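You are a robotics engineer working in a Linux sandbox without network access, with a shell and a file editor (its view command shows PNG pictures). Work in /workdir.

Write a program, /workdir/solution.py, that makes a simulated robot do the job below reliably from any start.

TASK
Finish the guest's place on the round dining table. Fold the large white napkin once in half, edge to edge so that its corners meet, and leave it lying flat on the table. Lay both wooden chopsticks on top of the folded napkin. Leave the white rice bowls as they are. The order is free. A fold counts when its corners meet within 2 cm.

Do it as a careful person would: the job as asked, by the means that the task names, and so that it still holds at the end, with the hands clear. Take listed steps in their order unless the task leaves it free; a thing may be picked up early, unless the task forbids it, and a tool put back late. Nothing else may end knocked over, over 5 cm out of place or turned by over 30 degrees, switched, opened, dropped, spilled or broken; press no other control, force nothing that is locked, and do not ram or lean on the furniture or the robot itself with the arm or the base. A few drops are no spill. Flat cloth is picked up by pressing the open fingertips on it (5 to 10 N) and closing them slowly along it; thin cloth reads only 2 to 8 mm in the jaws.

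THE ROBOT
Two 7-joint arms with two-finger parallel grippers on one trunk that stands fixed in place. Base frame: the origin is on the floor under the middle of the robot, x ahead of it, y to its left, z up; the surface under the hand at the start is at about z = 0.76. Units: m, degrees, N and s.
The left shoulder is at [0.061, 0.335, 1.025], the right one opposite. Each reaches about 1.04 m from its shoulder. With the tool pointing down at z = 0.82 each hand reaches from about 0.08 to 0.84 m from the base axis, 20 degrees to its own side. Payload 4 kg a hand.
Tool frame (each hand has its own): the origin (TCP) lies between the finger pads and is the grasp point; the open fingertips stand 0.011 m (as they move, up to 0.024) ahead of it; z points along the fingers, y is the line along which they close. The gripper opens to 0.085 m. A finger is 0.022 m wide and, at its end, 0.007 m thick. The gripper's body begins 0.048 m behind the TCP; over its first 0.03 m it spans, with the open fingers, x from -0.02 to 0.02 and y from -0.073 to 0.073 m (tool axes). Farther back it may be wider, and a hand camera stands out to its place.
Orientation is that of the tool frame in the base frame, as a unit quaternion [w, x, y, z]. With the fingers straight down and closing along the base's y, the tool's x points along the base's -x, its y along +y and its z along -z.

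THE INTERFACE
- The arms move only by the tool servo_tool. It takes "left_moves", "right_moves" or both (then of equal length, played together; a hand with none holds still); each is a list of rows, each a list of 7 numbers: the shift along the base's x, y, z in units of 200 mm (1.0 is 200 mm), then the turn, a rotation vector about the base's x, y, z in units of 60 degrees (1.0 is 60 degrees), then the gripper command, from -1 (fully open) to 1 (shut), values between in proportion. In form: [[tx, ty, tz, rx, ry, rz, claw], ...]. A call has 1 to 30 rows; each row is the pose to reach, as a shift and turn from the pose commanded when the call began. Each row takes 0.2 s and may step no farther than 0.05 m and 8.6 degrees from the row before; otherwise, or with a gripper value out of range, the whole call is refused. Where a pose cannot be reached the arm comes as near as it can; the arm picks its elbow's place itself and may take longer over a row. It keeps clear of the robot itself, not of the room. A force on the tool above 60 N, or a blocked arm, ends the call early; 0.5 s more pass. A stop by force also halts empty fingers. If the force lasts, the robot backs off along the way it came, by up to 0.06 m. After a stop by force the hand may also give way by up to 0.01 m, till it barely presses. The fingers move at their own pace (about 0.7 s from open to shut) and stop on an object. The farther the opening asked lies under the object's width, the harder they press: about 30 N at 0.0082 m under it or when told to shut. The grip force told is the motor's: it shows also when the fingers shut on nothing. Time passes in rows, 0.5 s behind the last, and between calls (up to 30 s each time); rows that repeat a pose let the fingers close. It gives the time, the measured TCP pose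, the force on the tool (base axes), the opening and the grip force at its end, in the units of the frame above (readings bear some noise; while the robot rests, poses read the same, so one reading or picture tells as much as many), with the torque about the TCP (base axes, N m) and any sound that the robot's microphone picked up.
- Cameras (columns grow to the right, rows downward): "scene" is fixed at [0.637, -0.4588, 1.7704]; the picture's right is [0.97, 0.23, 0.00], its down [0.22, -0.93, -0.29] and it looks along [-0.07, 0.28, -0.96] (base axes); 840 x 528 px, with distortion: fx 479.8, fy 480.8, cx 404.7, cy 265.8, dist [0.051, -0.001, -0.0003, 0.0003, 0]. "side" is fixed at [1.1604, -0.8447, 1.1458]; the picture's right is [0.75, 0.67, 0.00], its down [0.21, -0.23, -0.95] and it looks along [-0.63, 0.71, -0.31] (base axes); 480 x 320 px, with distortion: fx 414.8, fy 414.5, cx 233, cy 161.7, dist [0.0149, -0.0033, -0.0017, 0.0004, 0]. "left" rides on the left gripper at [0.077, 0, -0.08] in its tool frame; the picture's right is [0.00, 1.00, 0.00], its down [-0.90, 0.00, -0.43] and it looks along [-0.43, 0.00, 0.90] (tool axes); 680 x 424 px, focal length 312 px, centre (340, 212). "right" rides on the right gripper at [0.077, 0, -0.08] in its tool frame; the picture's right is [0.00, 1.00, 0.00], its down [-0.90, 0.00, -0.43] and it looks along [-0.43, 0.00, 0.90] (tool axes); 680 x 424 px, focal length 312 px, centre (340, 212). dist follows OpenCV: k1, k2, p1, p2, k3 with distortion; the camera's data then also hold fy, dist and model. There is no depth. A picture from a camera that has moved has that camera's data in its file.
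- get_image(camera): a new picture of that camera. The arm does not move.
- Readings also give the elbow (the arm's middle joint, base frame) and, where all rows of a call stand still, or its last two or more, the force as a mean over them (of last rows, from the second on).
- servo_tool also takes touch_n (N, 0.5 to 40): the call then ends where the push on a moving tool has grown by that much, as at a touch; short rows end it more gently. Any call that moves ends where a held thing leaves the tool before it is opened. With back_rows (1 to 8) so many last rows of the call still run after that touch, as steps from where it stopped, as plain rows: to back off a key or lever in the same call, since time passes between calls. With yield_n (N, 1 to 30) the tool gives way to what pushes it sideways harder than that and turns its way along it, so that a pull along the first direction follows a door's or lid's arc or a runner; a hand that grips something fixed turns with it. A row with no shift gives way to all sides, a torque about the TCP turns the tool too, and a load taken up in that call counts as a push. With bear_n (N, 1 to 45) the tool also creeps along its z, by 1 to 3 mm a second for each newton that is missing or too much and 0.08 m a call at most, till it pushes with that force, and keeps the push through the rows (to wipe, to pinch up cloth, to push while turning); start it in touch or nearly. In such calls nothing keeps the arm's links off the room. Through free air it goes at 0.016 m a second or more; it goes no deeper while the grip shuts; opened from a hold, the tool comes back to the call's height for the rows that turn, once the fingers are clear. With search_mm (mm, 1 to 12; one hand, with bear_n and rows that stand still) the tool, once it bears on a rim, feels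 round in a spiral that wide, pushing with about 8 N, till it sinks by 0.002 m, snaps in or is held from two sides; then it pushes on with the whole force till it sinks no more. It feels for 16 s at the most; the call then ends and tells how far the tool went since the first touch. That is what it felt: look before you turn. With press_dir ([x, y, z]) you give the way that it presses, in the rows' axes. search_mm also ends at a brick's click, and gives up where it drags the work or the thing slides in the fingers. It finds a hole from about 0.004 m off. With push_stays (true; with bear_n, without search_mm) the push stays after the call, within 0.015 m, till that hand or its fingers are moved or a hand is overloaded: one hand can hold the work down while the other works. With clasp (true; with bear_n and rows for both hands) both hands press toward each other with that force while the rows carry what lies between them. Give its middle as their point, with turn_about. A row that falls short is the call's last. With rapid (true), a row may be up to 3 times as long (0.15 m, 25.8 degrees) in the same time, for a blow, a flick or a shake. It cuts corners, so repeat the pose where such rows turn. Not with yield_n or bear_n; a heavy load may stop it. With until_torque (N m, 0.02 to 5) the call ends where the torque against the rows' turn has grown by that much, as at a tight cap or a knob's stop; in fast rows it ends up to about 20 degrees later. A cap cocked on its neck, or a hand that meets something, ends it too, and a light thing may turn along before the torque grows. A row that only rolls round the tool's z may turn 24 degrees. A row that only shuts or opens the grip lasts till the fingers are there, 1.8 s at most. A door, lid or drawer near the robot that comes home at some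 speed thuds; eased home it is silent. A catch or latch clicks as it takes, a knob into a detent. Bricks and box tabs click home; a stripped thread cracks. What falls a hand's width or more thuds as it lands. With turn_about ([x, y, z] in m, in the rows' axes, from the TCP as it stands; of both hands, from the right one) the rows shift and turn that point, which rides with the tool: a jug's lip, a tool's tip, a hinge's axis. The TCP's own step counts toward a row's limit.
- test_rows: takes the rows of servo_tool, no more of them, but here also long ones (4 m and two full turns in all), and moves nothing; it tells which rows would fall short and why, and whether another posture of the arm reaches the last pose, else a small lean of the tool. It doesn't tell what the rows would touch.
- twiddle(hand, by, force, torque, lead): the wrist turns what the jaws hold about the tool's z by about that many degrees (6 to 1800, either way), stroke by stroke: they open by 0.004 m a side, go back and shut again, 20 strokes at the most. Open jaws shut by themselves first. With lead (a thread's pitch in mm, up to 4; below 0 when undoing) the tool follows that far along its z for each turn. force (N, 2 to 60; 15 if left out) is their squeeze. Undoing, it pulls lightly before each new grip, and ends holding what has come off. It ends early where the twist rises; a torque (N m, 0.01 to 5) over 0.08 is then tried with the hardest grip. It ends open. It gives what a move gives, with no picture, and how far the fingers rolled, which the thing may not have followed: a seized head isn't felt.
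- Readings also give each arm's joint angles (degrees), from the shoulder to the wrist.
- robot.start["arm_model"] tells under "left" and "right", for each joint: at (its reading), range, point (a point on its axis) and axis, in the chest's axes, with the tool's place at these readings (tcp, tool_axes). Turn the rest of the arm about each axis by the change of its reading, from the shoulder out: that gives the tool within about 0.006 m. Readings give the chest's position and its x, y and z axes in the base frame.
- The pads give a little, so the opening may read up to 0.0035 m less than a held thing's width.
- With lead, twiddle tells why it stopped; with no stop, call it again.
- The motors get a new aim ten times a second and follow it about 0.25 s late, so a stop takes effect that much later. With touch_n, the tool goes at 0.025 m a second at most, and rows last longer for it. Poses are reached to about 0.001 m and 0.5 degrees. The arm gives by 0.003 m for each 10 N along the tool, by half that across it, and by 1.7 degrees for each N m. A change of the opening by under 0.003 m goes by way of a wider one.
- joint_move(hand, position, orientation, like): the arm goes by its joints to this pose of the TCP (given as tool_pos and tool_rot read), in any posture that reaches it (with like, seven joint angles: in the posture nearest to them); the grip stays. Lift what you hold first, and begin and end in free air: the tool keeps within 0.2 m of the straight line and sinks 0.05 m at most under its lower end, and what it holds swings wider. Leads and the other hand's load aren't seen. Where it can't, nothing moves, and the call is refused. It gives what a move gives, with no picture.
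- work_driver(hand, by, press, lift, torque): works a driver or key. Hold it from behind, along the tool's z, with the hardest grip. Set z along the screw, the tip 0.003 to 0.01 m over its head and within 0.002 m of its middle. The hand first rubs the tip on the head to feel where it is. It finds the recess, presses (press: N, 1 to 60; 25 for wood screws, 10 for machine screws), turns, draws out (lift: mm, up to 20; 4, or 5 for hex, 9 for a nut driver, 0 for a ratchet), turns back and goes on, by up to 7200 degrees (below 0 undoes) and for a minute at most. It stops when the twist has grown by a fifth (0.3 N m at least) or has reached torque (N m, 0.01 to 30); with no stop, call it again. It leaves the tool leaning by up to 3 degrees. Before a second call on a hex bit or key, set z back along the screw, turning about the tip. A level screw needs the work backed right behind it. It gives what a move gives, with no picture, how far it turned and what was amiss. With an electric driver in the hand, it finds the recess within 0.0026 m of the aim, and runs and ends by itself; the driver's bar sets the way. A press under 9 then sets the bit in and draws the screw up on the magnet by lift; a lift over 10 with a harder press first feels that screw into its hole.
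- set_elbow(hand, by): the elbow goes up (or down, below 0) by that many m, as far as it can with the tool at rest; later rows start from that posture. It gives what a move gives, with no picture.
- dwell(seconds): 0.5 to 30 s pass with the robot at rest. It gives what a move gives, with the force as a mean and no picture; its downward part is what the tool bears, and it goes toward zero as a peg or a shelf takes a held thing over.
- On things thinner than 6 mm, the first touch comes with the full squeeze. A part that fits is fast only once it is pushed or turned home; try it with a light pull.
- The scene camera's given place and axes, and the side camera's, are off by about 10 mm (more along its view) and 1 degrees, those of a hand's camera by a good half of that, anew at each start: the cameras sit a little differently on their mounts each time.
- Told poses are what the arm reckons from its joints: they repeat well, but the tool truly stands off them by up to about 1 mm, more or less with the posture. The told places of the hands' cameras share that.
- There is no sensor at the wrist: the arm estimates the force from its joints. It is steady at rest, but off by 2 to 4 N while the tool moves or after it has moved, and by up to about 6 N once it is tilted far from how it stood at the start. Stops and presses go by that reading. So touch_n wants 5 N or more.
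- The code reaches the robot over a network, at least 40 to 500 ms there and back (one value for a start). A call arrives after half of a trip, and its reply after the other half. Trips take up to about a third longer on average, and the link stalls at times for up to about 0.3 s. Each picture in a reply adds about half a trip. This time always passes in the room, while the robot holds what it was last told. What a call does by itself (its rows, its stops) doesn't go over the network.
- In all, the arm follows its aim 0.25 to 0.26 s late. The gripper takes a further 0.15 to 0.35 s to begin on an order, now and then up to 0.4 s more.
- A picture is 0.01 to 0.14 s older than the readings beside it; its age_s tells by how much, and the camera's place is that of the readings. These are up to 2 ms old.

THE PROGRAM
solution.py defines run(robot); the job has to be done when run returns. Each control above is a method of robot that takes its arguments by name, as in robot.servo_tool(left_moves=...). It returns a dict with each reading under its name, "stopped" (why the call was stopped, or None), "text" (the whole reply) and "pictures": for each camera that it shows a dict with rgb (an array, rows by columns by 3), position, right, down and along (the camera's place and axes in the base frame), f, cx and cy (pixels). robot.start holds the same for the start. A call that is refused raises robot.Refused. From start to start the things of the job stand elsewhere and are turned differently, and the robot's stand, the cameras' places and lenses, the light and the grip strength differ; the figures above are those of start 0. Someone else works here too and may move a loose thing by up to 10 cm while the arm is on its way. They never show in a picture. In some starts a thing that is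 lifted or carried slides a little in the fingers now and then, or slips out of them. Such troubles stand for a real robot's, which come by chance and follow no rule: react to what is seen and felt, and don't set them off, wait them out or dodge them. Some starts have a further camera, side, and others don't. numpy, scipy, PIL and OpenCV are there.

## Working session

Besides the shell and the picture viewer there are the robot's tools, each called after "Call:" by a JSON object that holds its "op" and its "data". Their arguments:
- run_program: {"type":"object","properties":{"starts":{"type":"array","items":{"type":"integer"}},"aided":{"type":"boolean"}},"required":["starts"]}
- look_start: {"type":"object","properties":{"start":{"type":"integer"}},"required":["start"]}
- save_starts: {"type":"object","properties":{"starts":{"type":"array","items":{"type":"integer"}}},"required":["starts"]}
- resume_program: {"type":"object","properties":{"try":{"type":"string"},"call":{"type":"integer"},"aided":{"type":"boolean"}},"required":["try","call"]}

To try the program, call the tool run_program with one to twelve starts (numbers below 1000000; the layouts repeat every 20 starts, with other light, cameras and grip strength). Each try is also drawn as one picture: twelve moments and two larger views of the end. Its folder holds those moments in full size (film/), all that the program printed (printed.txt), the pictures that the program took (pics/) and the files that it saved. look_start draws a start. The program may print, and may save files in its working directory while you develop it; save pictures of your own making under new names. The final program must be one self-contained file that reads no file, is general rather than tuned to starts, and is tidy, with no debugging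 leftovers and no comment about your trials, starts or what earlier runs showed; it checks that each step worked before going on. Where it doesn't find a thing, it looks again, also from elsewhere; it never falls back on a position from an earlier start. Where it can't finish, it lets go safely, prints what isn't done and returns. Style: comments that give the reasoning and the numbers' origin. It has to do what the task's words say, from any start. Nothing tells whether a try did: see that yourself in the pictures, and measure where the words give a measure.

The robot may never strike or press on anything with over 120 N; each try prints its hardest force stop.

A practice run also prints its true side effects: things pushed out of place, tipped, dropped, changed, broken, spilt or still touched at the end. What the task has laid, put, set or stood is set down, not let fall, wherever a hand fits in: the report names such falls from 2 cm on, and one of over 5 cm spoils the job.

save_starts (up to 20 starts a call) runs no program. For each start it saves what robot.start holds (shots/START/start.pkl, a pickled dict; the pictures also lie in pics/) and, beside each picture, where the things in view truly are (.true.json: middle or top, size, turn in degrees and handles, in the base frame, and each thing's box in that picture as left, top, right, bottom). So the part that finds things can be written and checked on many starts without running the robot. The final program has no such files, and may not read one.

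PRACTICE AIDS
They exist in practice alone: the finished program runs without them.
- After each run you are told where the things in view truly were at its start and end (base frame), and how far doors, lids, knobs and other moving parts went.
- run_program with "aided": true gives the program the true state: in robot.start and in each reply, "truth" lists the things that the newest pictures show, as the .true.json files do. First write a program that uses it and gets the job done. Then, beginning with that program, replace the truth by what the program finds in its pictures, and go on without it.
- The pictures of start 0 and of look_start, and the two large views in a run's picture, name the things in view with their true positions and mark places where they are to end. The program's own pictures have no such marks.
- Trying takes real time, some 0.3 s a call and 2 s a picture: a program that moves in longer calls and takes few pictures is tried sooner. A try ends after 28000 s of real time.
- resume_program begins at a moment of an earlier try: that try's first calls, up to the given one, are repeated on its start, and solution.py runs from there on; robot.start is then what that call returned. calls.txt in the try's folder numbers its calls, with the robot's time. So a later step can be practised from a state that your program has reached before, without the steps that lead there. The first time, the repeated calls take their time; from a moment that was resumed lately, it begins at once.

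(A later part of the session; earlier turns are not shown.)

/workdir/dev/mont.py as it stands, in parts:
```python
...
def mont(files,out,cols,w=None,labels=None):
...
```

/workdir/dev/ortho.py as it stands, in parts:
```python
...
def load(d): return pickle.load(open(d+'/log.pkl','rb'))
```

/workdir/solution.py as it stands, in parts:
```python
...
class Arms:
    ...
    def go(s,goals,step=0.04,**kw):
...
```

View /workdir/dev/m1.png

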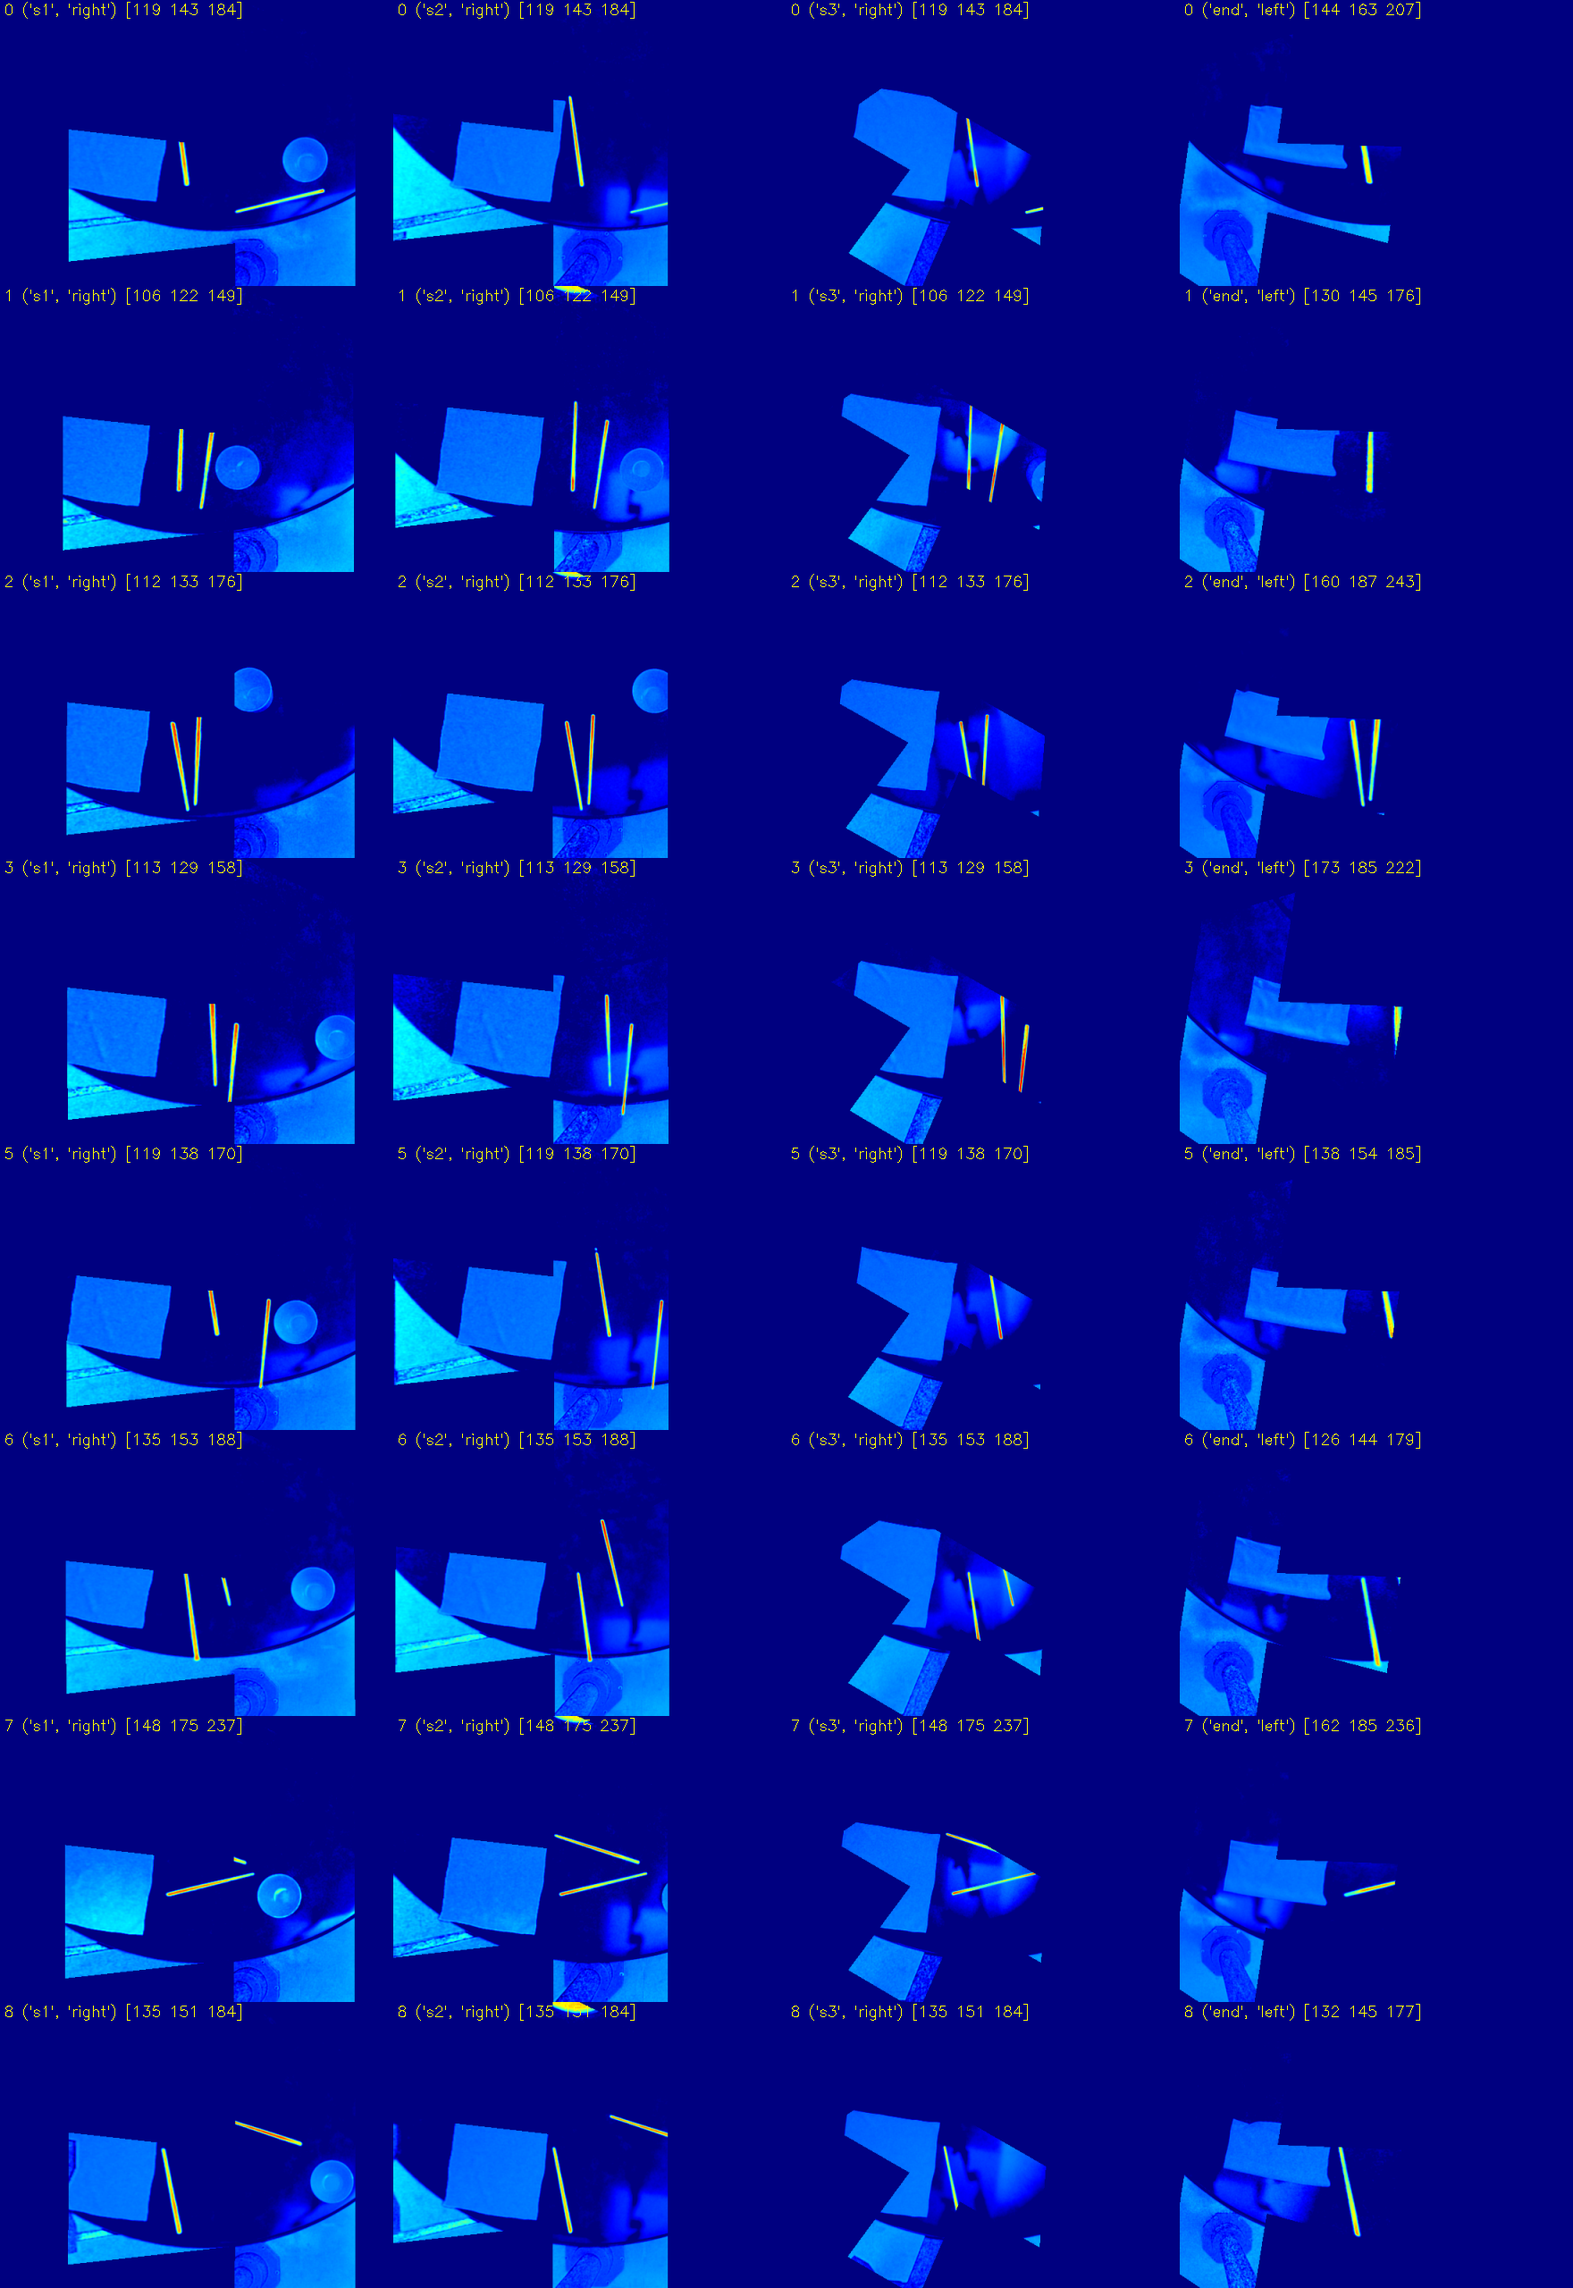

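```bash
cd /workdir/dev && cat > main.py <<'E'
"""Fold the napkin in half and lay both chopsticks on it.

Everything is found with the two hand cameras, which are first calibrated on the napkin's own
corners. Both hands pinch the near corners and carry them onto the far ones; then one hand lays
the chopsticks along the folded napkin. Units are m, degrees and N, in the base frame.
"""
from collections import namedtuple

import cv2
import numpy as np
from scipy.ndimage import gaussian_filter1d
from scipy.optimize import least_squares
from scipy.spatial.transform import Rotation as Rot

HANDS = ("left", "right")
SIDE = {"left": 1, "right": -1}
UP = np.array([0.0, 0.0, 1.0])

# The robot, from its description.
TABLE = 0.76
OPEN = 0.085
TIP = 0.024                 # nearly shut fingertips stand this far ahead of the TCP
FINGER = 0.007              # thickness of a fingertip
SHOULDER = {hand: np.array([0.061, 0.335 * SIDE[hand], 1.025]) for hand in HANDS}
WRIST = 0.3095 + TIP        # from the wrist's centre to the fingertips (arm model)
REACH = 0.70                # shoulder to wrist; the arm is straight at 0.73
DOWN = Rot.from_matrix(np.diag([-1.0, 1.0, -1.0]))

# The things, as measured in the pictures.
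CLOTH = TABLE + 0.001       # top of one layer of cloth
STICK_LENGTH = 0.25
STICK_RADIUS = 0.003        # at its middle
BOWL_RADIUS = 0.054
BOWL_HEIGHT = 0.059

# The pinch closes across the cloth's edge. What lies between the fingers is doubled over and has
# to spring open again on release, so the bite is little more than the least that buckles up.
BITE = 0.016
PINCH_OPENING = 0.024
PINCH_INSET = 0.014         # half a finger's width and a margin, from the side edge
PINCH_FORCE = 7             # the middle of the 5 to 10 N that the task names
BRUSH_OPENING = 0.035
BRUSH_HEIGHT = 0.0045       # clears two flat layers, meets an edge that stands up
OVERSHOOT = 0.005
CORNER_GAP = 0.02           # the task's measure of a fold

STICK_OPENING = 0.024
CARRY_HEIGHT = 0.042        # over the 0.035 high glass turntable, and no more


class Trouble(Exception):
    """A step went wrong in a way that the program can't mend."""


Pose = namedtuple("Pose", "tip turn")            # the point between the fingertips, the tool's turn
Stick = namedtuple("Stick", "middle along length")


def unit(vector):
    return vector / np.linalg.norm(vector)


def at_height(point, z):
    return np.array([point[0], point[1], z])


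def heading(direction):
    return np.degrees(np.arctan2(direction[1], direction[0]))


def about(axis, degrees):
    return Rot.from_rotvec(axis * np.radians(degrees))


# ---------------------------------------------------------------------------------------- seeing

class View:
    """A picture of a hand camera, with the geometry that maps the room into it."""

    def __init__(self, picture, opening, camera):
        self.rgb = picture["rgb"].astype(np.float32)
        self.place = np.array(picture["position"])
        self.axes = np.array([picture[name] for name in ("right", "down", "along")])
        self.focal = picture["f"]
        self.centre = np.array([picture["cx"], picture["cy"]])
        self.opening = opening
        self.camera = camera

    def pixels(self, points, mount=None):
        mount = self.camera.mount if mount is None else mount
        local = (points - self.place) @ self.axes.T - mount[:3]
        local = local @ Rot.from_rotvec(mount[3:]).as_matrix()
        return self.centre + self.focal * local[..., :2] / np.maximum(local[..., 2:], 1e-3)

    def sample(self, points):
        """The colours at a grid of points, and which of the points the picture shows."""
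        pixels = self.pixels(points).astype(np.float32)
        column, row = pixels[..., 0], pixels[..., 1]
        height, width = self.rgb.shape[:2]
        seen = (column > 1) & (column < width - 2) & (row > 1) & (row < height - 2)
        # Below the fingertips only the gap between the fingers is free. The bounds are those of
        # the fingers in the picture, with 25 px to spare for the camera's mounting.
        seen &= ((row < 225 + 250 * self.opening)
                 | (abs(column - self.centre[0]) < 1250 * self.opening - 25))
        return cv2.remap(self.rgb, column, row, cv2.INTER_LINEAR), seen

    def warmth(self, points):
        """Red against blue: about 0 for white, -0.15 for the table, 0.2 for wood."""
        rgb, seen = self.sample(points)
        rgb = cv2.GaussianBlur(rgb / self.camera.white, (0, 0), 0.6)
        return (rgb[..., 0] - rgb[..., 2]) / (rgb.sum(-1) + 0.25), seen


class Camera:
    """What is learnt about a hand camera: how it sits on its mount, and how it shows white."""

    def __init__(self):
        self.mount = np.zeros(6)                 # shift and rotation vector, in its own axes
        self.white = np.full(3, 160.0)


def level_grid(middle, half, cell, z):
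    """Points on a level square, x along the first index and y along the second."""
    steps = np.arange(-half, half, cell)
    x, y = np.meshgrid(middle[0] + steps, middle[1] + steps, indexing="ij")
    return np.stack([x, y, np.full_like(x, z)], -1)


def disc(cells):
    return cv2.getStructuringElement(cv2.MORPH_ELLIPSE, (cells, cells))


class Napkin:
    """The napkin's outline: a near and a far corner on each hand's side."""

    def __init__(self, near, far):
        self.near, self.far = near, far
        self.middle = np.mean([*near.values(), *far.values()], axis=0)
        across = near["left"] + far["left"] - near["right"] - far["right"]
        self.left = unit(at_height(across, 0))
        self.away = np.cross(self.left, UP)
        self.width = np.linalg.norm(across) / 2
        self.depth = {hand: (far[hand] - near[hand]) @ self.away for hand in HANDS}

    def inward(self, hand):
        return -SIDE[hand] * self.left

    def corners(self):
        """Each corner, with the directions of the two edges that leave it."""
        return [(corner[hand], sign * self.away, self.inward(hand))
                for corner, sign in ((self.near, 1), (self.far, -1)) for hand in HANDS]

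    @staticmethod
    def from_corners(points):
        """The inverse of corners()."""
        return Napkin(dict(zip(HANDS, points[:2])), dict(zip(HANDS, points[2:])))

    def upright(self, hand, extra=0):
        """Fingers down and closing across the near edge, the camera on the outer side."""
        return about(UP, heading(self.away) - SIDE[hand] * (90 + extra)) * DOWN


def find_outline(views):
    """The napkin, to about a centimetre, as a large white rectangle; None if there is none."""
    cell = 0.003
    points = level_grid((0.65, 0), 0.45, cell, CLOTH)
    white = np.full(points.shape[:2], np.inf)
    for view in views:
        rgb, seen = view.sample(points)
        red = cv2.GaussianBlur(rgb[..., 0], (0, 0), 1) * seen       # the table is darkest in red
        level = max(cv2.erode(red, disc(13), borderValue=0).max(), 1)
        # Glare on the table moves from view to view, so the darkest of the views is kept.
        white = np.where(seen, np.minimum(white, red / level), white)
    mask = (np.isfinite(white) & (white > 0.62)).astype(np.uint8)
    mask = cv2.morphologyEx(mask, cv2.MORPH_OPEN, disc(5))
    mask = cv2.morphologyEx(mask, cv2.MORPH_CLOSE, disc(7))         # bridges chopsticks lying on it
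    mask = cv2.morphologyEx(mask, cv2.MORPH_OPEN, disc(13))
    contours = cv2.findContours(mask, cv2.RETR_EXTERNAL, cv2.CHAIN_APPROX_SIMPLE)[0]
    for contour in sorted(contours, key=cv2.contourArea, reverse=True):
        box = cv2.minAreaRect(contour)
        short, long = sorted(np.array(box[1]) * cell)
        if short > 0.09 and 0.2 < long < 0.4 and cv2.contourArea(contour) > 0.8 * np.prod(box[1]):
            corners = [points[0, 0] + cell * np.array([i, j, 0]) for j, i in cv2.boxPoints(box)]
            sides = [unit(corners[k] - corners[k - 1]) for k in range(4)]
            away = max(sides, key=lambda side: side[0])
            corners.sort(key=lambda corner: corner @ (2 * away * long / short - np.cross(UP, away)))
            return Napkin.from_corners(corners)
    return None


def find_edge(view, start, along, outward, reach):
    """A bright-to-dark edge within `reach` of a line, as a point and a direction, or None."""
    step = 0.0005
    lengthwise = np.linspace(0, 0.036, 19) + max(reach, 0.005)
    crosswise = np.arange(-reach - 0.01, reach + 0.01, step)
    rgb, seen = view.sample(start + lengthwise[:, None, None] * along + crosswise[:, None] * outward)
    grey = rgb.mean(-1)
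    blur = max(0.8 * np.linalg.norm(view.place - start) / view.focal / step, 1)   # 0.8 px
    drop = np.maximum(-2.5 * blur * gaussian_filter1d(grey, blur, axis=1, order=1), 0) * seen

    # Of all nearly parallel lines take the one with the steadiest drop, then refine each sample.
    offsets, slopes = np.meshgrid(np.arange(-reach, reach, step), np.linspace(-0.25, 0.25, 21))
    lines = offsets.reshape(-1, 1) + slopes.reshape(-1, 1) * (lengthwise - lengthwise.mean())
    lines = np.round((lines - crosswise[0]) / step).astype(int)
    rows = np.arange(len(lengthwise))
    line = lines[np.sqrt(drop)[rows, lines].sum(1).argmax()]
    half = int(2 * blur) + 1
    window = rows[:, None], np.clip(line[:, None] + np.arange(-half, half + 1), 0, len(crosswise) - 1)
    peak = drop[window].max(1)
    weight = np.maximum(drop[window] - peak[:, None] / 2, 0) + 1e-9
    found = (weight * crosswise[window[1]]).sum(1) / weight.sum(1)
    good = (peak > 0.12 * np.median(grey[window][:, 0])) & seen[window].all(1)
    if good.mean() < 0.7:
        return None
    slope, offset = np.polyfit(lengthwise[good], found[good], 1)
    return start + offset * outward, unit(along + slope * outward)


def find_corner(view, guess, first, second, reach=0.018):
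    """The cloth's corner near `guess`, whose edges run along `first` and `second`, or None."""
    corner = guess
    for distance in (reach, 0.004):
        one = find_edge(view, corner, first, -second, distance)
        other = find_edge(view, corner, second, -first, distance)
        if one is None or other is None:
            return None
        lengths = np.linalg.lstsq(np.array([one[1], -other[1]]).T, other[0] - one[0], rcond=None)[0]
        corner = one[0] + lengths[0] * one[1]
    return corner


def sharpen(napkin, views):
    """The outline with each corner measured in the nearest view that shows it well."""
    corners = []
    for guess, first, second in napkin.corners():
        nearest = sorted(views, key=lambda view: np.linalg.norm(view.place - guess))
        found = (find_corner(view, guess, first, second) for view in nearest)
        corners.append(next((corner for corner in found if corner is not None), guess))
    return Napkin.from_corners(corners)


def fit_mount(views, napkin):
    """The mounting with which one camera's views agree on the corners; None if none fits."""
    sightings = []
    for view in views:
        for index, (guess, first, second) in enumerate(napkin.corners()):
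            corner = find_corner(view, guess, first, second)
            if corner is not None:
                sightings.append((view, index, view.pixels(corner)))
    guesses = np.array([corner[0] for corner in napkin.corners()])

    def misfit(unknowns):
        # Each term is divided by its spread: 0.3 px for a sighting, the told 5 mm and 0.6 degrees
        # for the mount, 1 mm for the height of a lying corner.
        mount, corners = unknowns[:6], unknowns[6:].reshape(4, 3)
        return np.concatenate(
            [(view.pixels(corners[index], mount) - pixel) / 0.3 for view, index, pixel in sightings]
            + [mount[:3] / 0.005, mount[3:] / 0.01, ((corners - guesses) / [0.05, 0.05, 0.001]).ravel()])

    fit = least_squares(misfit, np.append(np.zeros(6), guesses), loss="cauchy", f_scale=3, x_scale=0.005)
    agreeing = np.hypot(*fit.fun[:2 * len(sightings)].reshape(-1, 2).T) < 4
    return fit.x[:6] if agreeing.sum() >= max(7, 0.75 * len(sightings)) else None


def find_sticks(view, middle, half):
    """Thin straight wooden things in a square of the table, whole or as far as they are seen."""
    cell = 0.0015
    points = level_grid(middle, half, cell, TABLE + STICK_RADIUS)
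    warmth, seen = view.warmth(points)
    ridge = cv2.morphologyEx(warmth.astype(np.float32), cv2.MORPH_TOPHAT, disc(15))
    mask = (seen & (warmth > 0.04) & (ridge > 0.06)).astype(np.uint8)
    sticks = []
    for _ in range(8):
        lines = cv2.HoughLines(mask, 2, np.pi / 360, 60)
        if lines is None:
            break
        distance, angle = lines[0, 0, :2]
        cells = np.argwhere(mask)
        places = points[tuple(cells.T)]
        member = abs(cells @ [np.sin(angle), np.cos(angle)] - distance) < 0.005 / cell
        for _ in range(3):
            centre = places[member].mean(0)
            along = np.linalg.svd(places[member] - centre, full_matrices=False)[2][0]
            position = (places - centre) @ along
            member = abs((places - centre) @ np.cross(UP, along)) < 0.006
            # Only the longest unbroken stretch of the line is one thing.
            ordered = np.sort(position[member])
            stretch = max(np.split(ordered, np.flatnonzero(np.diff(ordered) > 0.02) + 1), key=len)
            member &= (position >= stretch[0]) & (position <= stretch[-1])
        mask[tuple(cells[member].T)] = 0
        length = stretch[-1] - stretch[0]
        if 0.07 < length < 1.2 * STICK_LENGTH and np.percentile(warmth[tuple(cells[member].T)], 75) > 0.12:
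            sticks.append(Stick(centre + along * (stretch[0] + stretch[-1]) / 2, along, length))
    return sticks


def find_bowls(view, middle, half):
    """The middles of bright circles of a bowl's size, at the height of its rim."""
    cell = 0.002
    points = level_grid(middle, half, cell, TABLE + BOWL_HEIGHT)
    rgb, seen = view.sample(points)
    light = np.log(cv2.GaussianBlur(rgb[..., 0], (0, 0), 0.7) + 10)
    votes = np.zeros(light.shape)
    angles = np.linspace(0, 2 * np.pi, 36, endpoint=False)

    def shifted(image, radius, angle):
        shift = -np.round(radius / cell * np.array([np.cos(angle), np.sin(angle)])).astype(int)
        return np.roll(image, shift, (0, 1))

    for angle in angles:
        inner, outer = (BOWL_RADIUS - 0.005, angle), (BOWL_RADIUS + 0.005, angle)
        votes += (shifted(light, *inner) - shifted(light, *outer) > 0.25) & shifted(seen, *outer)
    # A straight edge or a corner follows no more than a third of the circle.
    count, _, _, centres = cv2.connectedComponentsWithStats((votes > 0.5 * len(angles)).astype(np.uint8))
    return [points[0, 0] + cell * np.array([i, j, 0]) for j, i in centres[1:count]]


# ---------------------------------------------------------------------------------------- moving

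def reaching(hand, tip, turn, outward=None):
    """The pose, with the fingers leaning outward as far as it takes to bring the tip in reach."""
    axis = unit(np.cross(tip - SHOULDER[hand] if outward is None else outward, UP))
    for lean in range(36):
        leaning = about(axis, lean) * turn
        if np.linalg.norm(tip - WRIST * leaning.apply(UP) - SHOULDER[hand]) <= REACH:
            break
    return Pose(tip, leaning)


class Arms:
    """The robot's two hands, moved by the point between their fingertips."""

    def __init__(self, robot):
        self.robot = robot
        self.readings = robot.start
        self.opening = {hand: OPEN for hand in HANDS}        # as commanded
        self.camera = {hand: Camera() for hand in HANDS}
        self.table = {hand: TABLE for hand in HANDS}         # as each hand has last felt it

    def pose(self, hand):
        w, x, y, z = self.readings[hand + "_tool_rot"]
        turn = Rot.from_quat([x, y, z, w])
        return Pose(self.readings[hand + "_tool_pos"] + TIP * turn.apply(UP), turn)

    def width(self, hand):
        return self.readings[hand + "_gripper_width"]

    def look(self, hand):
        picture = self.robot.get_image(camera=hand)["pictures"][hand]
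        return View(picture, self.width(hand), self.camera[hand])

    def play(self, paths, **options):
        """Runs a list of (pose, opening) for each hand; gives the reason if it was stopped."""
        for first in range(0, len(next(iter(paths.values()))), 30):
            moves = {}
            for hand, path in paths.items():
                now = self.pose(hand)
                moves[hand + "_moves"] = [
                    [*((pose.tip - now.tip - TIP * (pose.turn.apply(UP) - now.turn.apply(UP))) / 0.2).tolist(),
                     *((pose.turn * now.turn.inv()).as_rotvec(degrees=True) / 60).tolist(),
                     1 - 2 * opening / OPEN]
                    for pose, opening in path[first:first + 30]]
                self.opening[hand] = path[-1][1]
            self.readings = self.robot.servo_tool(**moves, **options)
            if self.readings["stopped"]:
                return self.readings["stopped"]
        return None

    def move(self, *goals, opening=None, step=0.04, **options):
        """Goes straight to each {hand: pose} in turn; gives the reason if it was stopped."""
        last = {hand: self.pose(hand) for hand in goals[0]}
        paths = {hand: [] for hand in last}
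        for goal in goals:
            shifts = {hand: goal[hand].tip - last[hand].tip for hand in last}
            turns = {hand: (goal[hand].turn * last[hand].turn.inv()).as_rotvec() for hand in last}
            rows = 1 + int(max(max(np.linalg.norm(shifts[hand]) / step,
                                   np.degrees(np.linalg.norm(turns[hand])) / 7.5) for hand in last))
            for hand, (tip, turn) in last.items():
                paths[hand] += [(Pose(tip + part * shifts[hand], Rot.from_rotvec(part * turns[hand]) * turn),
                                 self.opening[hand] if opening is None else opening)
                                for part in np.arange(1, rows + 1) / rows]
            last = goal
        return self.play(paths, **options)

    def travel(self, *goals, **options):
        """A move through free air, which nothing should stop."""
        stopped = self.move(*goals, **options)
        if stopped:
            raise Trouble("the arm was stopped: " + stopped)

    def grip(self, hands, openings, **options):
        """Sets the fingers to each of the openings in turn, a row for each, in place."""
        return self.play({hand: [(self.pose(hand), opening) for opening in openings] for hand in hands},
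                         **options)

    def raised(self, hand, height):
        """The present pose, with the fingertips at least this high over the table."""
        tip, turn = self.pose(hand)
        return Pose(at_height(tip, max(tip[2], TABLE + height)), turn)

    def take_posture(self, hand, pose):
        """Goes to a pose with the elbow up and the last joint well inside its range."""
        bearing = -SIDE[hand] * heading(pose.tip - SHOULDER[hand])
        yaw = -SIDE[hand] * heading(-pose.turn.apply([1, 0, 0]))
        self.readings = self.robot.joint_move(
            hand=hand, position=(pose.tip - TIP * pose.turn.apply(UP)).tolist(),
            orientation=np.roll(pose.turn.as_quat(), 1).tolist(),
            like=[bearing, 30, 0, 80, 0, 70, yaw - 180 - bearing])
        if self.readings["stopped"]:
            raise Trouble("the arm was stopped: " + self.readings["stopped"])


def lookout(hand, x, y, height):
    """A pose to look from, with the camera on the hand's outer side."""
    return reaching(hand, np.array([x, y, TABLE + height]), about(UP, -90 * SIDE[hand]) * DOWN)


def parked(hand):
    return lookout(hand, 0.48, 0.3 * SIDE[hand], 0.3)


# ------------------------------------------------------------------------------------ the napkin

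def look_for_napkin(arms):
    """The napkin's outline and the views that gave it, from one pair of lookouts or more."""
    earlier = []
    for x, y, spread, height in ((0.52, 0, 0.15, 0.33), (0.62, 0, 0.12, 0.3), (0.55, 0.14, 0.15, 0.33),
                                 (0.55, -0.14, 0.15, 0.33), (0.45, 0, 0.22, 0.38)):
        arms.travel({hand: lookout(hand, x, y + SIDE[hand] * spread, height) for hand in HANDS}, opening=OPEN)
        views = [arms.look(hand) for hand in HANDS]
        for chosen in (views + earlier, views) if earlier else (views,):
            napkin = find_outline(chosen)
            if napkin:
                return sharpen(napkin, chosen), views
        earlier = views
    raise Trouble("the napkin was not found")


def calibrate(arms):
    """Learns each camera's mounting and white from the open napkin, and gives the napkin.

    The cameras sit some 5 mm off, and the pinch has to be right to 2 mm. Views with the hand
    turned tell a shift of the camera from a shift of the napkin; views from two heights, its tilt.
    """
    for attempt in range(3):
        napkin, first = look_for_napkin(arms)
        views = {hand: [view] for hand, view in zip(HANDS, first)}
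        for ahead, aside, height, extra in ((0.05, 0.11, 0.23, 90), (0.02, 0.12, 0.15, 45), (0, 0.12, 0.17, 0)):
            arms.travel({hand: reaching(
                hand, napkin.middle + (ahead - 0.02 * attempt) * napkin.away - aside * napkin.inward(hand)
                + height * UP, napkin.upright(hand, extra)) for hand in HANDS})
            for hand in HANDS:
                views[hand].append(arms.look(hand))
        mounts = {hand: fit_mount(views[hand], napkin) for hand in HANDS}
        if all(mount is not None for mount in mounts.values()):
            for hand in HANDS:
                arms.camera[hand].mount = mounts[hand]
                rgb, seen = views[hand][-1].sample(level_grid(napkin.middle, 0.08, 0.004, CLOTH))
                arms.camera[hand].white = np.median(rgb[seen], axis=0)
            return sharpen(napkin, [views[hand][-1] for hand in HANDS])
    raise Trouble("the views of the napkin do not agree")


def holds_cloth(arms, hand):
    """Doubled cloth keeps the fingers some 1.5 mm apart; on nothing they shut to 0."""
    return arms.opening[hand] == 0 and arms.width(hand) > 0.0006


def pinch_corners(arms, napkin):
    """Takes a near corner in each hand. Gives each hand's bite, or None if a corner is not there."""
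    bite = {hand: BITE for hand in HANDS}
    corner = dict(napkin.near)

    def over(hand, height):
        tip = corner[hand] + (bite[hand] - PINCH_OPENING / 2) * napkin.away + PINCH_INSET * napkin.inward(hand)
        return reaching(hand, at_height(tip, arms.table[hand] + height), napkin.upright(hand), napkin.away)

    hands = HANDS
    for _ in range(4):
        arms.travel({hand: over(hand, 0.06) for hand in hands}, opening=0.05)
        for hand in hands:
            corner[hand] = find_corner(arms.look(hand), corner[hand], napkin.away, napkin.inward(hand))
            if corner[hand] is None:
                return None
        arms.travel({hand: over(hand, 0.02) for hand in hands}, opening=PINCH_OPENING)
        arms.move({hand: over(hand, 0.005) for hand in hands}, touch_n=8)
        arms.grip(hands, [PINCH_OPENING] * 5, bear_n=PINCH_FORCE)
        arms.grip(hands, [*np.linspace(PINCH_OPENING, 0, 6)[1:], 0, 0, 0], bear_n=PINCH_FORCE)
        for hand in hands:
            arms.table[hand] = arms.pose(hand).tip[2] - 0.001
        arms.move({hand: over(hand, 0.012) for hand in hands}, step=0.01)
        hands = [hand for hand in HANDS if not holds_cloth(arms, hand)]
        if not hands:
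            return bite
        arms.grip(hands, [PINCH_OPENING])
        for hand in hands:
            bite[hand] += 0.0015
    return None


def carry_over(arms, napkin, bite):
    """Carries the pinched corners onto the far ones and lets go. False if one slipped out."""
    away = napkin.away
    length = np.mean(list(napkin.depth.values()))
    start = {hand: arms.pose(hand).tip for hand in HANDS}
    far = dict(napkin.far)

    def pose(hand, point, height):
        return reaching(hand, at_height(point, arms.table[hand] + height), napkin.upright(hand), away)

    def goal(hand):
        # Once it is free, the doubled bite lies out ahead of the fingers.
        return far[hand] + PINCH_INSET * napkin.inward(hand) - (bite[hand] + OVERSHOOT) * away

    def carried(*goals):
        stopped = arms.move(*goals, step=0.02)
        return not stopped and all(holds_cloth(arms, hand) for hand in HANDS)

    def follow_far_corners(reach):
        found = {hand: find_corner(arms.look(hand), far[hand], -away, napkin.inward(hand), reach)
                 for hand in HANDS}
        shifts = [found[hand] - far[hand] for hand in HANDS if found[hand] is not None]
        for hand in HANDS:
            if found[hand] is not None:
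                far[hand] = found[hand]
            elif shifts:
                far[hand] = far[hand] + shifts[0]
        return len(shifts) == 2

    # Lifting the edge straight up draws the rest some way toward the robot, which takes the far
    # corners clear of the turntable and into easier reach. They are followed by eye.
    lift = 0.41 * length
    if not carried({hand: pose(hand, start[hand], lift) for hand in HANDS},
                   {hand: pose(hand, start[hand] + 0.21 * length * away, lift) for hand in HANDS}):
        return False
    for hand in HANDS:
        far[hand] = far[hand] - lift / 2 * away
    sure = follow_far_corners(0.035)
    # The way down stays inside the circle about the crease, so the cloth is never taut.
    for back, height in ((0.36, 0.39), (0.2, 0.3), (0.07, 0.14)):
        if not carried({hand: pose(hand, goal(hand) - back * length * away, height * length) for hand in HANDS}):
            return False
        if not sure or back < 0.1:
            sure = follow_far_corners(0.01 if sure else 0.035)

    # A leaning hand has its near finger lower, the more so once it is open.
    def brushing(hand, ahead):
        slope = pose(hand, goal(hand), 0).turn.apply(UP) @ away
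        turn = pose(hand, goal(hand), 0).turn
        height = BRUSH_HEIGHT + (BRUSH_OPENING / 2 + FINGER) * slope
        return Pose(at_height(goal(hand) + ahead * away, arms.table[hand] + height), turn)

    if not carried({hand: Pose(brushing(hand, 0).tip + 0.003 * UP, brushing(hand, 0).turn) for hand in HANDS}):
        return False
    arms.grip(HANDS, [BRUSH_OPENING] * 2)
    # The edge keeps a curl from the pinch. The near finger strokes it out flat.
    arms.move({hand: brushing(hand, 0) for hand in HANDS},
              {hand: brushing(hand, BRUSH_OPENING / 2 + bite[hand] + OVERSHOOT + 0.005) for hand in HANDS}, step=0.005)
    arms.travel({hand: arms.raised(hand, 0.05) for hand in HANDS})
    return True


def fold_napkin(arms):
    napkin = calibrate(arms)
    bite = pinch_corners(arms, napkin)
    if not bite:
        raise Trouble("no pinch")
    if not carry_over(arms, napkin, bite):
        raise Trouble("slipped")
    arms.travel({hand: arms.raised(hand, 0.1) for hand in HANDS})
    folded, _ = look_for_napkin(arms)
    print("gaps", {hand: round(2 * folded.depth[hand] - napkin.depth[hand], 4) for hand in HANDS},
          folded.width - napkin.width)
    return folded


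# -------------------------------------------------------------------------------- the chopsticks

def distance_to(stick, points):
    offset = (points - stick.middle) * [1, 1, 0]
    along = np.clip(offset @ stick.along, -stick.length / 2, stick.length / 2)
    return np.linalg.norm(offset - along[..., None] * stick.along, axis=-1)


def lies_on(stick, napkin):
    """Whole, and with both ends over the cloth or no more than 1 cm beyond it."""
    ends = stick.middle + np.outer([-0.5, 0.5], stick.along) * stick.length - napkin.middle
    return (stick.length > 0.85 * STICK_LENGTH
            and abs(ends @ napkin.away).max() < min(napkin.depth.values()) / 2
            and abs(ends @ napkin.left).max() < napkin.width / 2 + 0.01)


def grip_turn(hand, along):
    """Fingers down and closing across `along`, in the half turn that the last joint allows."""
    return about(UP, -SIDE[hand] * ((-SIDE[hand] * heading(along) - 45) % 180 + 45)) * DOWN


def look_for_loose_stick(arms, napkin):
    """A chopstick, or a part of one, that is not on the napkin; None if none is seen."""
    for hand, x, y in (("right", 0.56, -0.36), ("right", 0.56, -0.56), ("right", 0.66, -0.26),
                       ("right", 0.45, -0.45), ("left", 0.56, 0.36), ("left", 0.6, 0.56)):
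        arms.travel({each: lookout(each, x, y, 0.33) if each == hand else parked(each) for each in HANDS},
                    opening=OPEN)
        loose = [stick for stick in find_sticks(arms.look(hand), (0.65, y), 0.36)
                 if distance_to(stick, napkin.middle) > min(napkin.depth.values()) / 2]
        if loose:
            return min(loose, key=lambda stick: np.linalg.norm(stick.middle - napkin.middle))
    return None


def study_stick(arms, hand, stick):
    """Looks along the chopstick from above. Gives it whole, the other sticks and the bowls."""
    for _ in range(3):
        turn = grip_turn(hand, stick.along)
        arms.travel({hand: reaching(hand, at_height(stick.middle + 0.05 * turn.apply([1, 0, 0]), TABLE + 0.24), turn)},
                    opening=OPEN)
        view = arms.look(hand)
        sticks = sorted(find_sticks(view, stick.middle, 0.3), key=lambda each: distance_to(each, stick.middle))
        if not sticks:
            break
        stick = sticks[0]
        if stick.length > 0.9 * STICK_LENGTH:
            return stick, sticks[1:], find_bowls(view, stick.middle, 0.3)
    return None


def choose_grip(hand, stick, others, bowls):
    """How far from its middle to take the stick so that the gripper has room; None if nowhere."""
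    best, best_score = None, -np.inf
    turn = grip_turn(hand, stick.along)
    across = np.cross(UP, stick.along)
    for offset in np.arange(-0.08, 0.081, 0.01):
        place = stick.middle + offset * stick.along

        def outline(half_along, half_across):
            return np.array([place + a * half_along * stick.along + b * half_across * across
                             for a in (-1, 0, 1) for b in np.linspace(-1, 1, 9)])

        # The fingers' ends must miss other sticks. At the height of a bowl's rim the gripper
        # measures 0.04 by 0.095 m.
        room = [0.012]
        room += [distance_to(other, outline(0.011, STICK_OPENING / 2 + FINGER)).min() - STICK_RADIUS
                 for other in others]
        room += [np.linalg.norm((outline(0.02, 0.048) - bowl)[:, :2], axis=1).min() - BOWL_RADIUS for bowl in bowls]
        lean = (reaching(hand, place, turn).turn * turn.inv()).magnitude()
        score = min(room) - 0.05 * abs(offset) - 0.02 * lean
        if min(room) > 0.002 and score > best_score:
            best, best_score = offset, score
    return best


def pick_stick(arms, hand, stick, offset):
    """Takes the stick at `offset` from its middle. Gives it as it lay, or None if that failed."""
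    def over(height):
        return {hand: reaching(hand, at_height(stick.middle + offset * stick.along, arms.table[hand] + height),
                               grip_turn(hand, stick.along))}

    # A last look from just over the bowls' height, for the stick may have been moved meanwhile.
    arms.travel(over(BOWL_HEIGHT + 0.015))
    ends = stick.middle + np.outer([-0.5, 0.5], stick.along) * stick.length
    if not any(distance_to(stick, seen.middle + np.outer([-0.5, 0.5], seen.along) * seen.length).max() < 0.006
               and seen.length > 0.5 * STICK_LENGTH for seen in find_sticks(arms.look(hand), stick.middle, 0.2)):
        return None
    arms.grip([hand], [STICK_OPENING])
    arms.travel(over(0.02), step=0.03)
    arms.move(over(-0.004), touch_n=5)
    tip, turn = arms.pose(hand)
    if tip[2] > arms.table[hand] + 0.004:            # a finger stands on something
        return None
    arms.travel({hand: Pose(tip + 0.002 * UP, turn)})
    arms.grip([hand], [0, 0])
    return stick if holds_stick(arms, hand) else None


def holds_stick(arms, hand):
    return arms.opening[hand] == 0 and 0.0008 < arms.width(hand) < 0.009


def lay_stick(arms, hand, stick, offset, bowls, napkin, lane):
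    """Carries the held stick low over the table and sets it down along the napkin."""
    tip, turn = arms.pose(hand)
    swing = napkin.upright(hand) * grip_turn(hand, stick.along).inv()
    middle = napkin.middle + lane * napkin.away
    target = middle + offset * swing.apply(stick.along)
    shift = at_height(target - tip, 0)
    in_the_way = any(distance_to(stick, bowl - np.outer(np.linspace(0, 1, 40), shift)).min() < BOWL_RADIUS + 0.008
                     for bowl in bowls)
    height = arms.table[hand] + (BOWL_HEIGHT + 0.02 if in_the_way else CARRY_HEIGHT)

    def over(z):
        # Any lean is about the stick's own axis, so that it stays level.
        return {hand: reaching(hand, at_height(target, z), swing * turn, napkin.away)}

    slope = over(TABLE)[hand].turn.apply(UP) @ napkin.away
    stopped = arms.move({hand: Pose(at_height(tip, height), turn)},
                        {hand: reaching(hand, at_height(target, height), turn, np.cross(UP, stick.along)
                                        * np.sign(np.cross(UP, stick.along) @ (target - SHOULDER[hand])))},
                        over(height), step=0.025)
    if stopped or not holds_stick(arms, hand):
        return False
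    arms.move(over(arms.table[hand] + 0.005 + (0.008 + FINGER) * abs(slope)), touch_n=5)
    arms.grip([hand], [0.016] * 2)
    arms.travel({hand: arms.raised(hand, 0.05)}, step=0.015)
    return True


def lay_chopsticks(arms, napkin):
    for _ in range(8):
        napkin, views = look_for_napkin(arms)
        laid = max(([stick for stick in find_sticks(view, napkin.middle, 0.2) if lies_on(stick, napkin)]
                    for view in views), key=len)
        print("laid", laid)
        if len(laid) >= 2:
            return
        stick = look_for_loose_stick(arms, napkin)
        if stick is None:
            raise Trouble("a chopstick was not found")
        hand = "left" if stick.middle[1] > napkin.middle[1] else "right"
        studied = study_stick(arms, hand, stick)
        print("studied", studied)
        if studied is None:
            continue
        stick, others, bowls = studied
        offset = choose_grip(hand, stick, others, bowls)
        print("offset", offset)
        if offset is None:
            raise Trouble("no room")
        lane = max((-0.015, 0.022), key=lambda lane: min(
            [distance_to(other, napkin.middle + lane * napkin.away) for other in laid] + [1]))
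        if not (pick_stick(arms, hand, stick, offset) and lay_stick(arms, hand, stick, offset, bowls, napkin, lane)):
            print("failed")
            arms.grip([hand], [STICK_OPENING])
        arms.travel({hand: arms.raised(hand, 0.12)})
    raise Trouble("the chopsticks are not on the napkin")


def run(robot):
    arms = Arms(robot)
    try:
        for hand in HANDS:
            arms.take_posture(hand, parked(hand))
        napkin = fold_napkin(arms)
        lay_chopsticks(arms, napkin)
        print("Done: the napkin is folded and both chopsticks lie on it.")
    except (Trouble, robot.Refused) as trouble:
        print("Not done:", trouble)
E
cat > wrap.py <<'E'

# ---- development wrapper (not part of the solution) ----
import pickle as _pickle, traceback as _tb, builtins as _bi
_out=open('out.txt','w')
def print(*a): _out.write(' '.join(map(str,a))+'\n'); _out.flush()
np.set_printoptions(suppress=True,precision=4,linewidth=200)
class _Rec:
    def __init__(s,robot): s._r=robot; s.start=robot.start; s.Refused=robot.Refused; s.log=[]; s.last=robot.start; s.hook=None
    def __getattr__(s,name):
        f=getattr(s._r,name)
        def call(**kw):
            if s.hook: kw=s.hook(s,name,kw) or kw
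            r=f(**kw); fn=[fr.name for fr in _tb.extract_stack()[:-1] if fr.name not in ('<listcomp>','<dictcomp>','<genexpr>','play','call')]
            fn=fn[fn.index('_run')+1:] if '_run' in fn else fn[-3:]
            s.log.append((name,kw,r,fn)); t=r.get('truth') or []
            line=f"{len(s.log):3d} {'/'.join(fn[-2:]):34s}"
            if name=='get_image': line+=kw['camera']
            else:
                s.last=r; line+=f"t {r['t']:.0f}"
                for h in HANDS:
                    if h+'_moves' in kw or kw.get('hand')==h:
                        line+=f" {h[0]} {np.round(np.array(r[h+'_tool_pos'])*1000,1).tolist()} Fz {r[h+'_ft_force'][2]:.0f} w {r[h+'_gripper_width']*1000:.1f} g {r[h+'_grip_force']:.0f}"
                n=[o for o in t if o['name']=='napkin']
                if n and 'own_corners' in n[0] and any('pinch' in x or 'carry' in x for x in fn):
                    c=np.array(n[0]['own_corners'])*1000; u=np.array([.989,-.148,0]); v=np.array([.148,.989,0])
                    line+=f" | top {n[0]['top_z']} L {np.round([(c[1]-c[0])@u,-(c[1]-c[0])@v,(c[1]-c[0])[2]]).astype(int)} R {np.round([(c[2]-c[3])@u,(c[2]-c[3])@v,(c[2]-c[3])[2]]).astype(int)}"
                if r['stopped']: line+=' STOP '+r['stopped'][:70]
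            print(line); return r
        return call
_run=run
def run(robot):
    R=_Rec(robot)
    if '_setup' in globals(): _setup(R)
    try: _run(R)
    except Exception: print(_tb.format_exc()); _bi.print(_tb.format_exc()[-600:])
    _pickle.dump((robot.start,R.log),open('log.pkl','wb'))
E
cat main.py wrap.py > ../solution.py
cat > t3.py <<'E'
from main import *; from ortho import load
import time
np.set_printoptions(suppress=True,precision=4,linewidth=200)
for k in (0,1,2,3,5,6,7,8):
    st,log=load(f'../runs/006_start{k}')
    C=np.array([t for t in st['truth'] if t['name']=='napkin'][0]['own_corners'])
    cams={h:Camera() for h in HANDS}
    Vs={(tag,cam):View(r['pictures'][cam],0.085,cams[cam]) for tag,cam,r in log if cam in HANDS}
    t0=time.time()
    vs=[Vs['s2','left'],Vs['s2','right']]
    n=find_outline(vs); n2=sharpen(n,vs)
    print(k,[np.round((np.array([c[0] for c in m.corners()])-C[[1,2,0,3]])[:,:2]*1000).ravel() for m in (n,n2)])
    e=find_outline([Vs['end',h] for h in HANDS]); print('   end',e and (e.depth,e.width))
    for h in HANDS:
        rgb,seen=Vs['s2',h].sample(level_grid(n.middle,0.08,0.004,CLOTH)); cams[h].white=np.median(rgb[seen],0)
    print('   truth',[(o['centre'],o['yaw']) for o in st['truth'] if o['name'] in('chopstick','rice bowl')])
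    for tag in ('s1','s2'):
        V=Vs[tag,'right']
        print('  ',tag,[(s.middle[:2],round(heading(s.along)),round(s.length,3)) for s in find_sticks(V,(0.65,-0.4),0.36)],find_bowls(V,(0.65,-0.4),0.36))
    print(time.time()-t0)
E
python t3.py
```

```text
Traceback (most recent call last):
  File "/workdir/dev/t3.py", line 11, in <module>
    n=find_outline(vs); n2=sharpen(n,vs)
                           ~~~~~~~^^^^^^
  File "/workdir/dev/main.py", line 235, in sharpen
    for guess, first, second in napkin.corners():
                                ^^^^^^^^^^^^^^
AttributeError: 'NoneType' object has no attribute 'corners'
```

```bash
cd /workdir/dev && cat > t4.py <<'E'
from main import *; from ortho import load; from mont import mont
def white_map(views):
    cell = 0.003
    points = level_grid((0.65, 0), 0.45, cell, CLOTH)
    white = np.full(points.shape[:2], np.inf)
    for view in views:
        rgb, seen = view.sample(points)
        red = cv2.GaussianBlur(rgb[..., 0], (0, 0), 1) * seen
        level = max(cv2.erode(red, disc(13), borderValue=0).max(), 1)
        white = np.where(seen, np.minimum(white, red / level), white)
    white[~np.isfinite(white)]=0
    o=cv2.applyColorMap((np.clip(white,0,1)*255).astype(np.uint8)[::-1,::-1],cv2.COLORMAP_JET)
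    return o
if __name__=='__main__':
  ims=[];lab=[]
  for k in (0,1,2,3,5,6,7,8):
    st,log=load(f'../runs/006_start{k}')
    cams={h:Camera() for h in HANDS}
    Vs={(tag,cam):View(r['pictures'][cam],0.085,cams[cam]) for tag,cam,r in log if cam in HANDS}
    for t in ('s2','s3','end'):
        vs=[Vs[t,h] for h in HANDS]
        ims.append(white_map(vs)); lab.append(f'{k} {t} {find_outline(vs) is not None}')
  mont(ims,'m1.png',6,280,lab)
E
python t4.py
```

```text
(no output)
```

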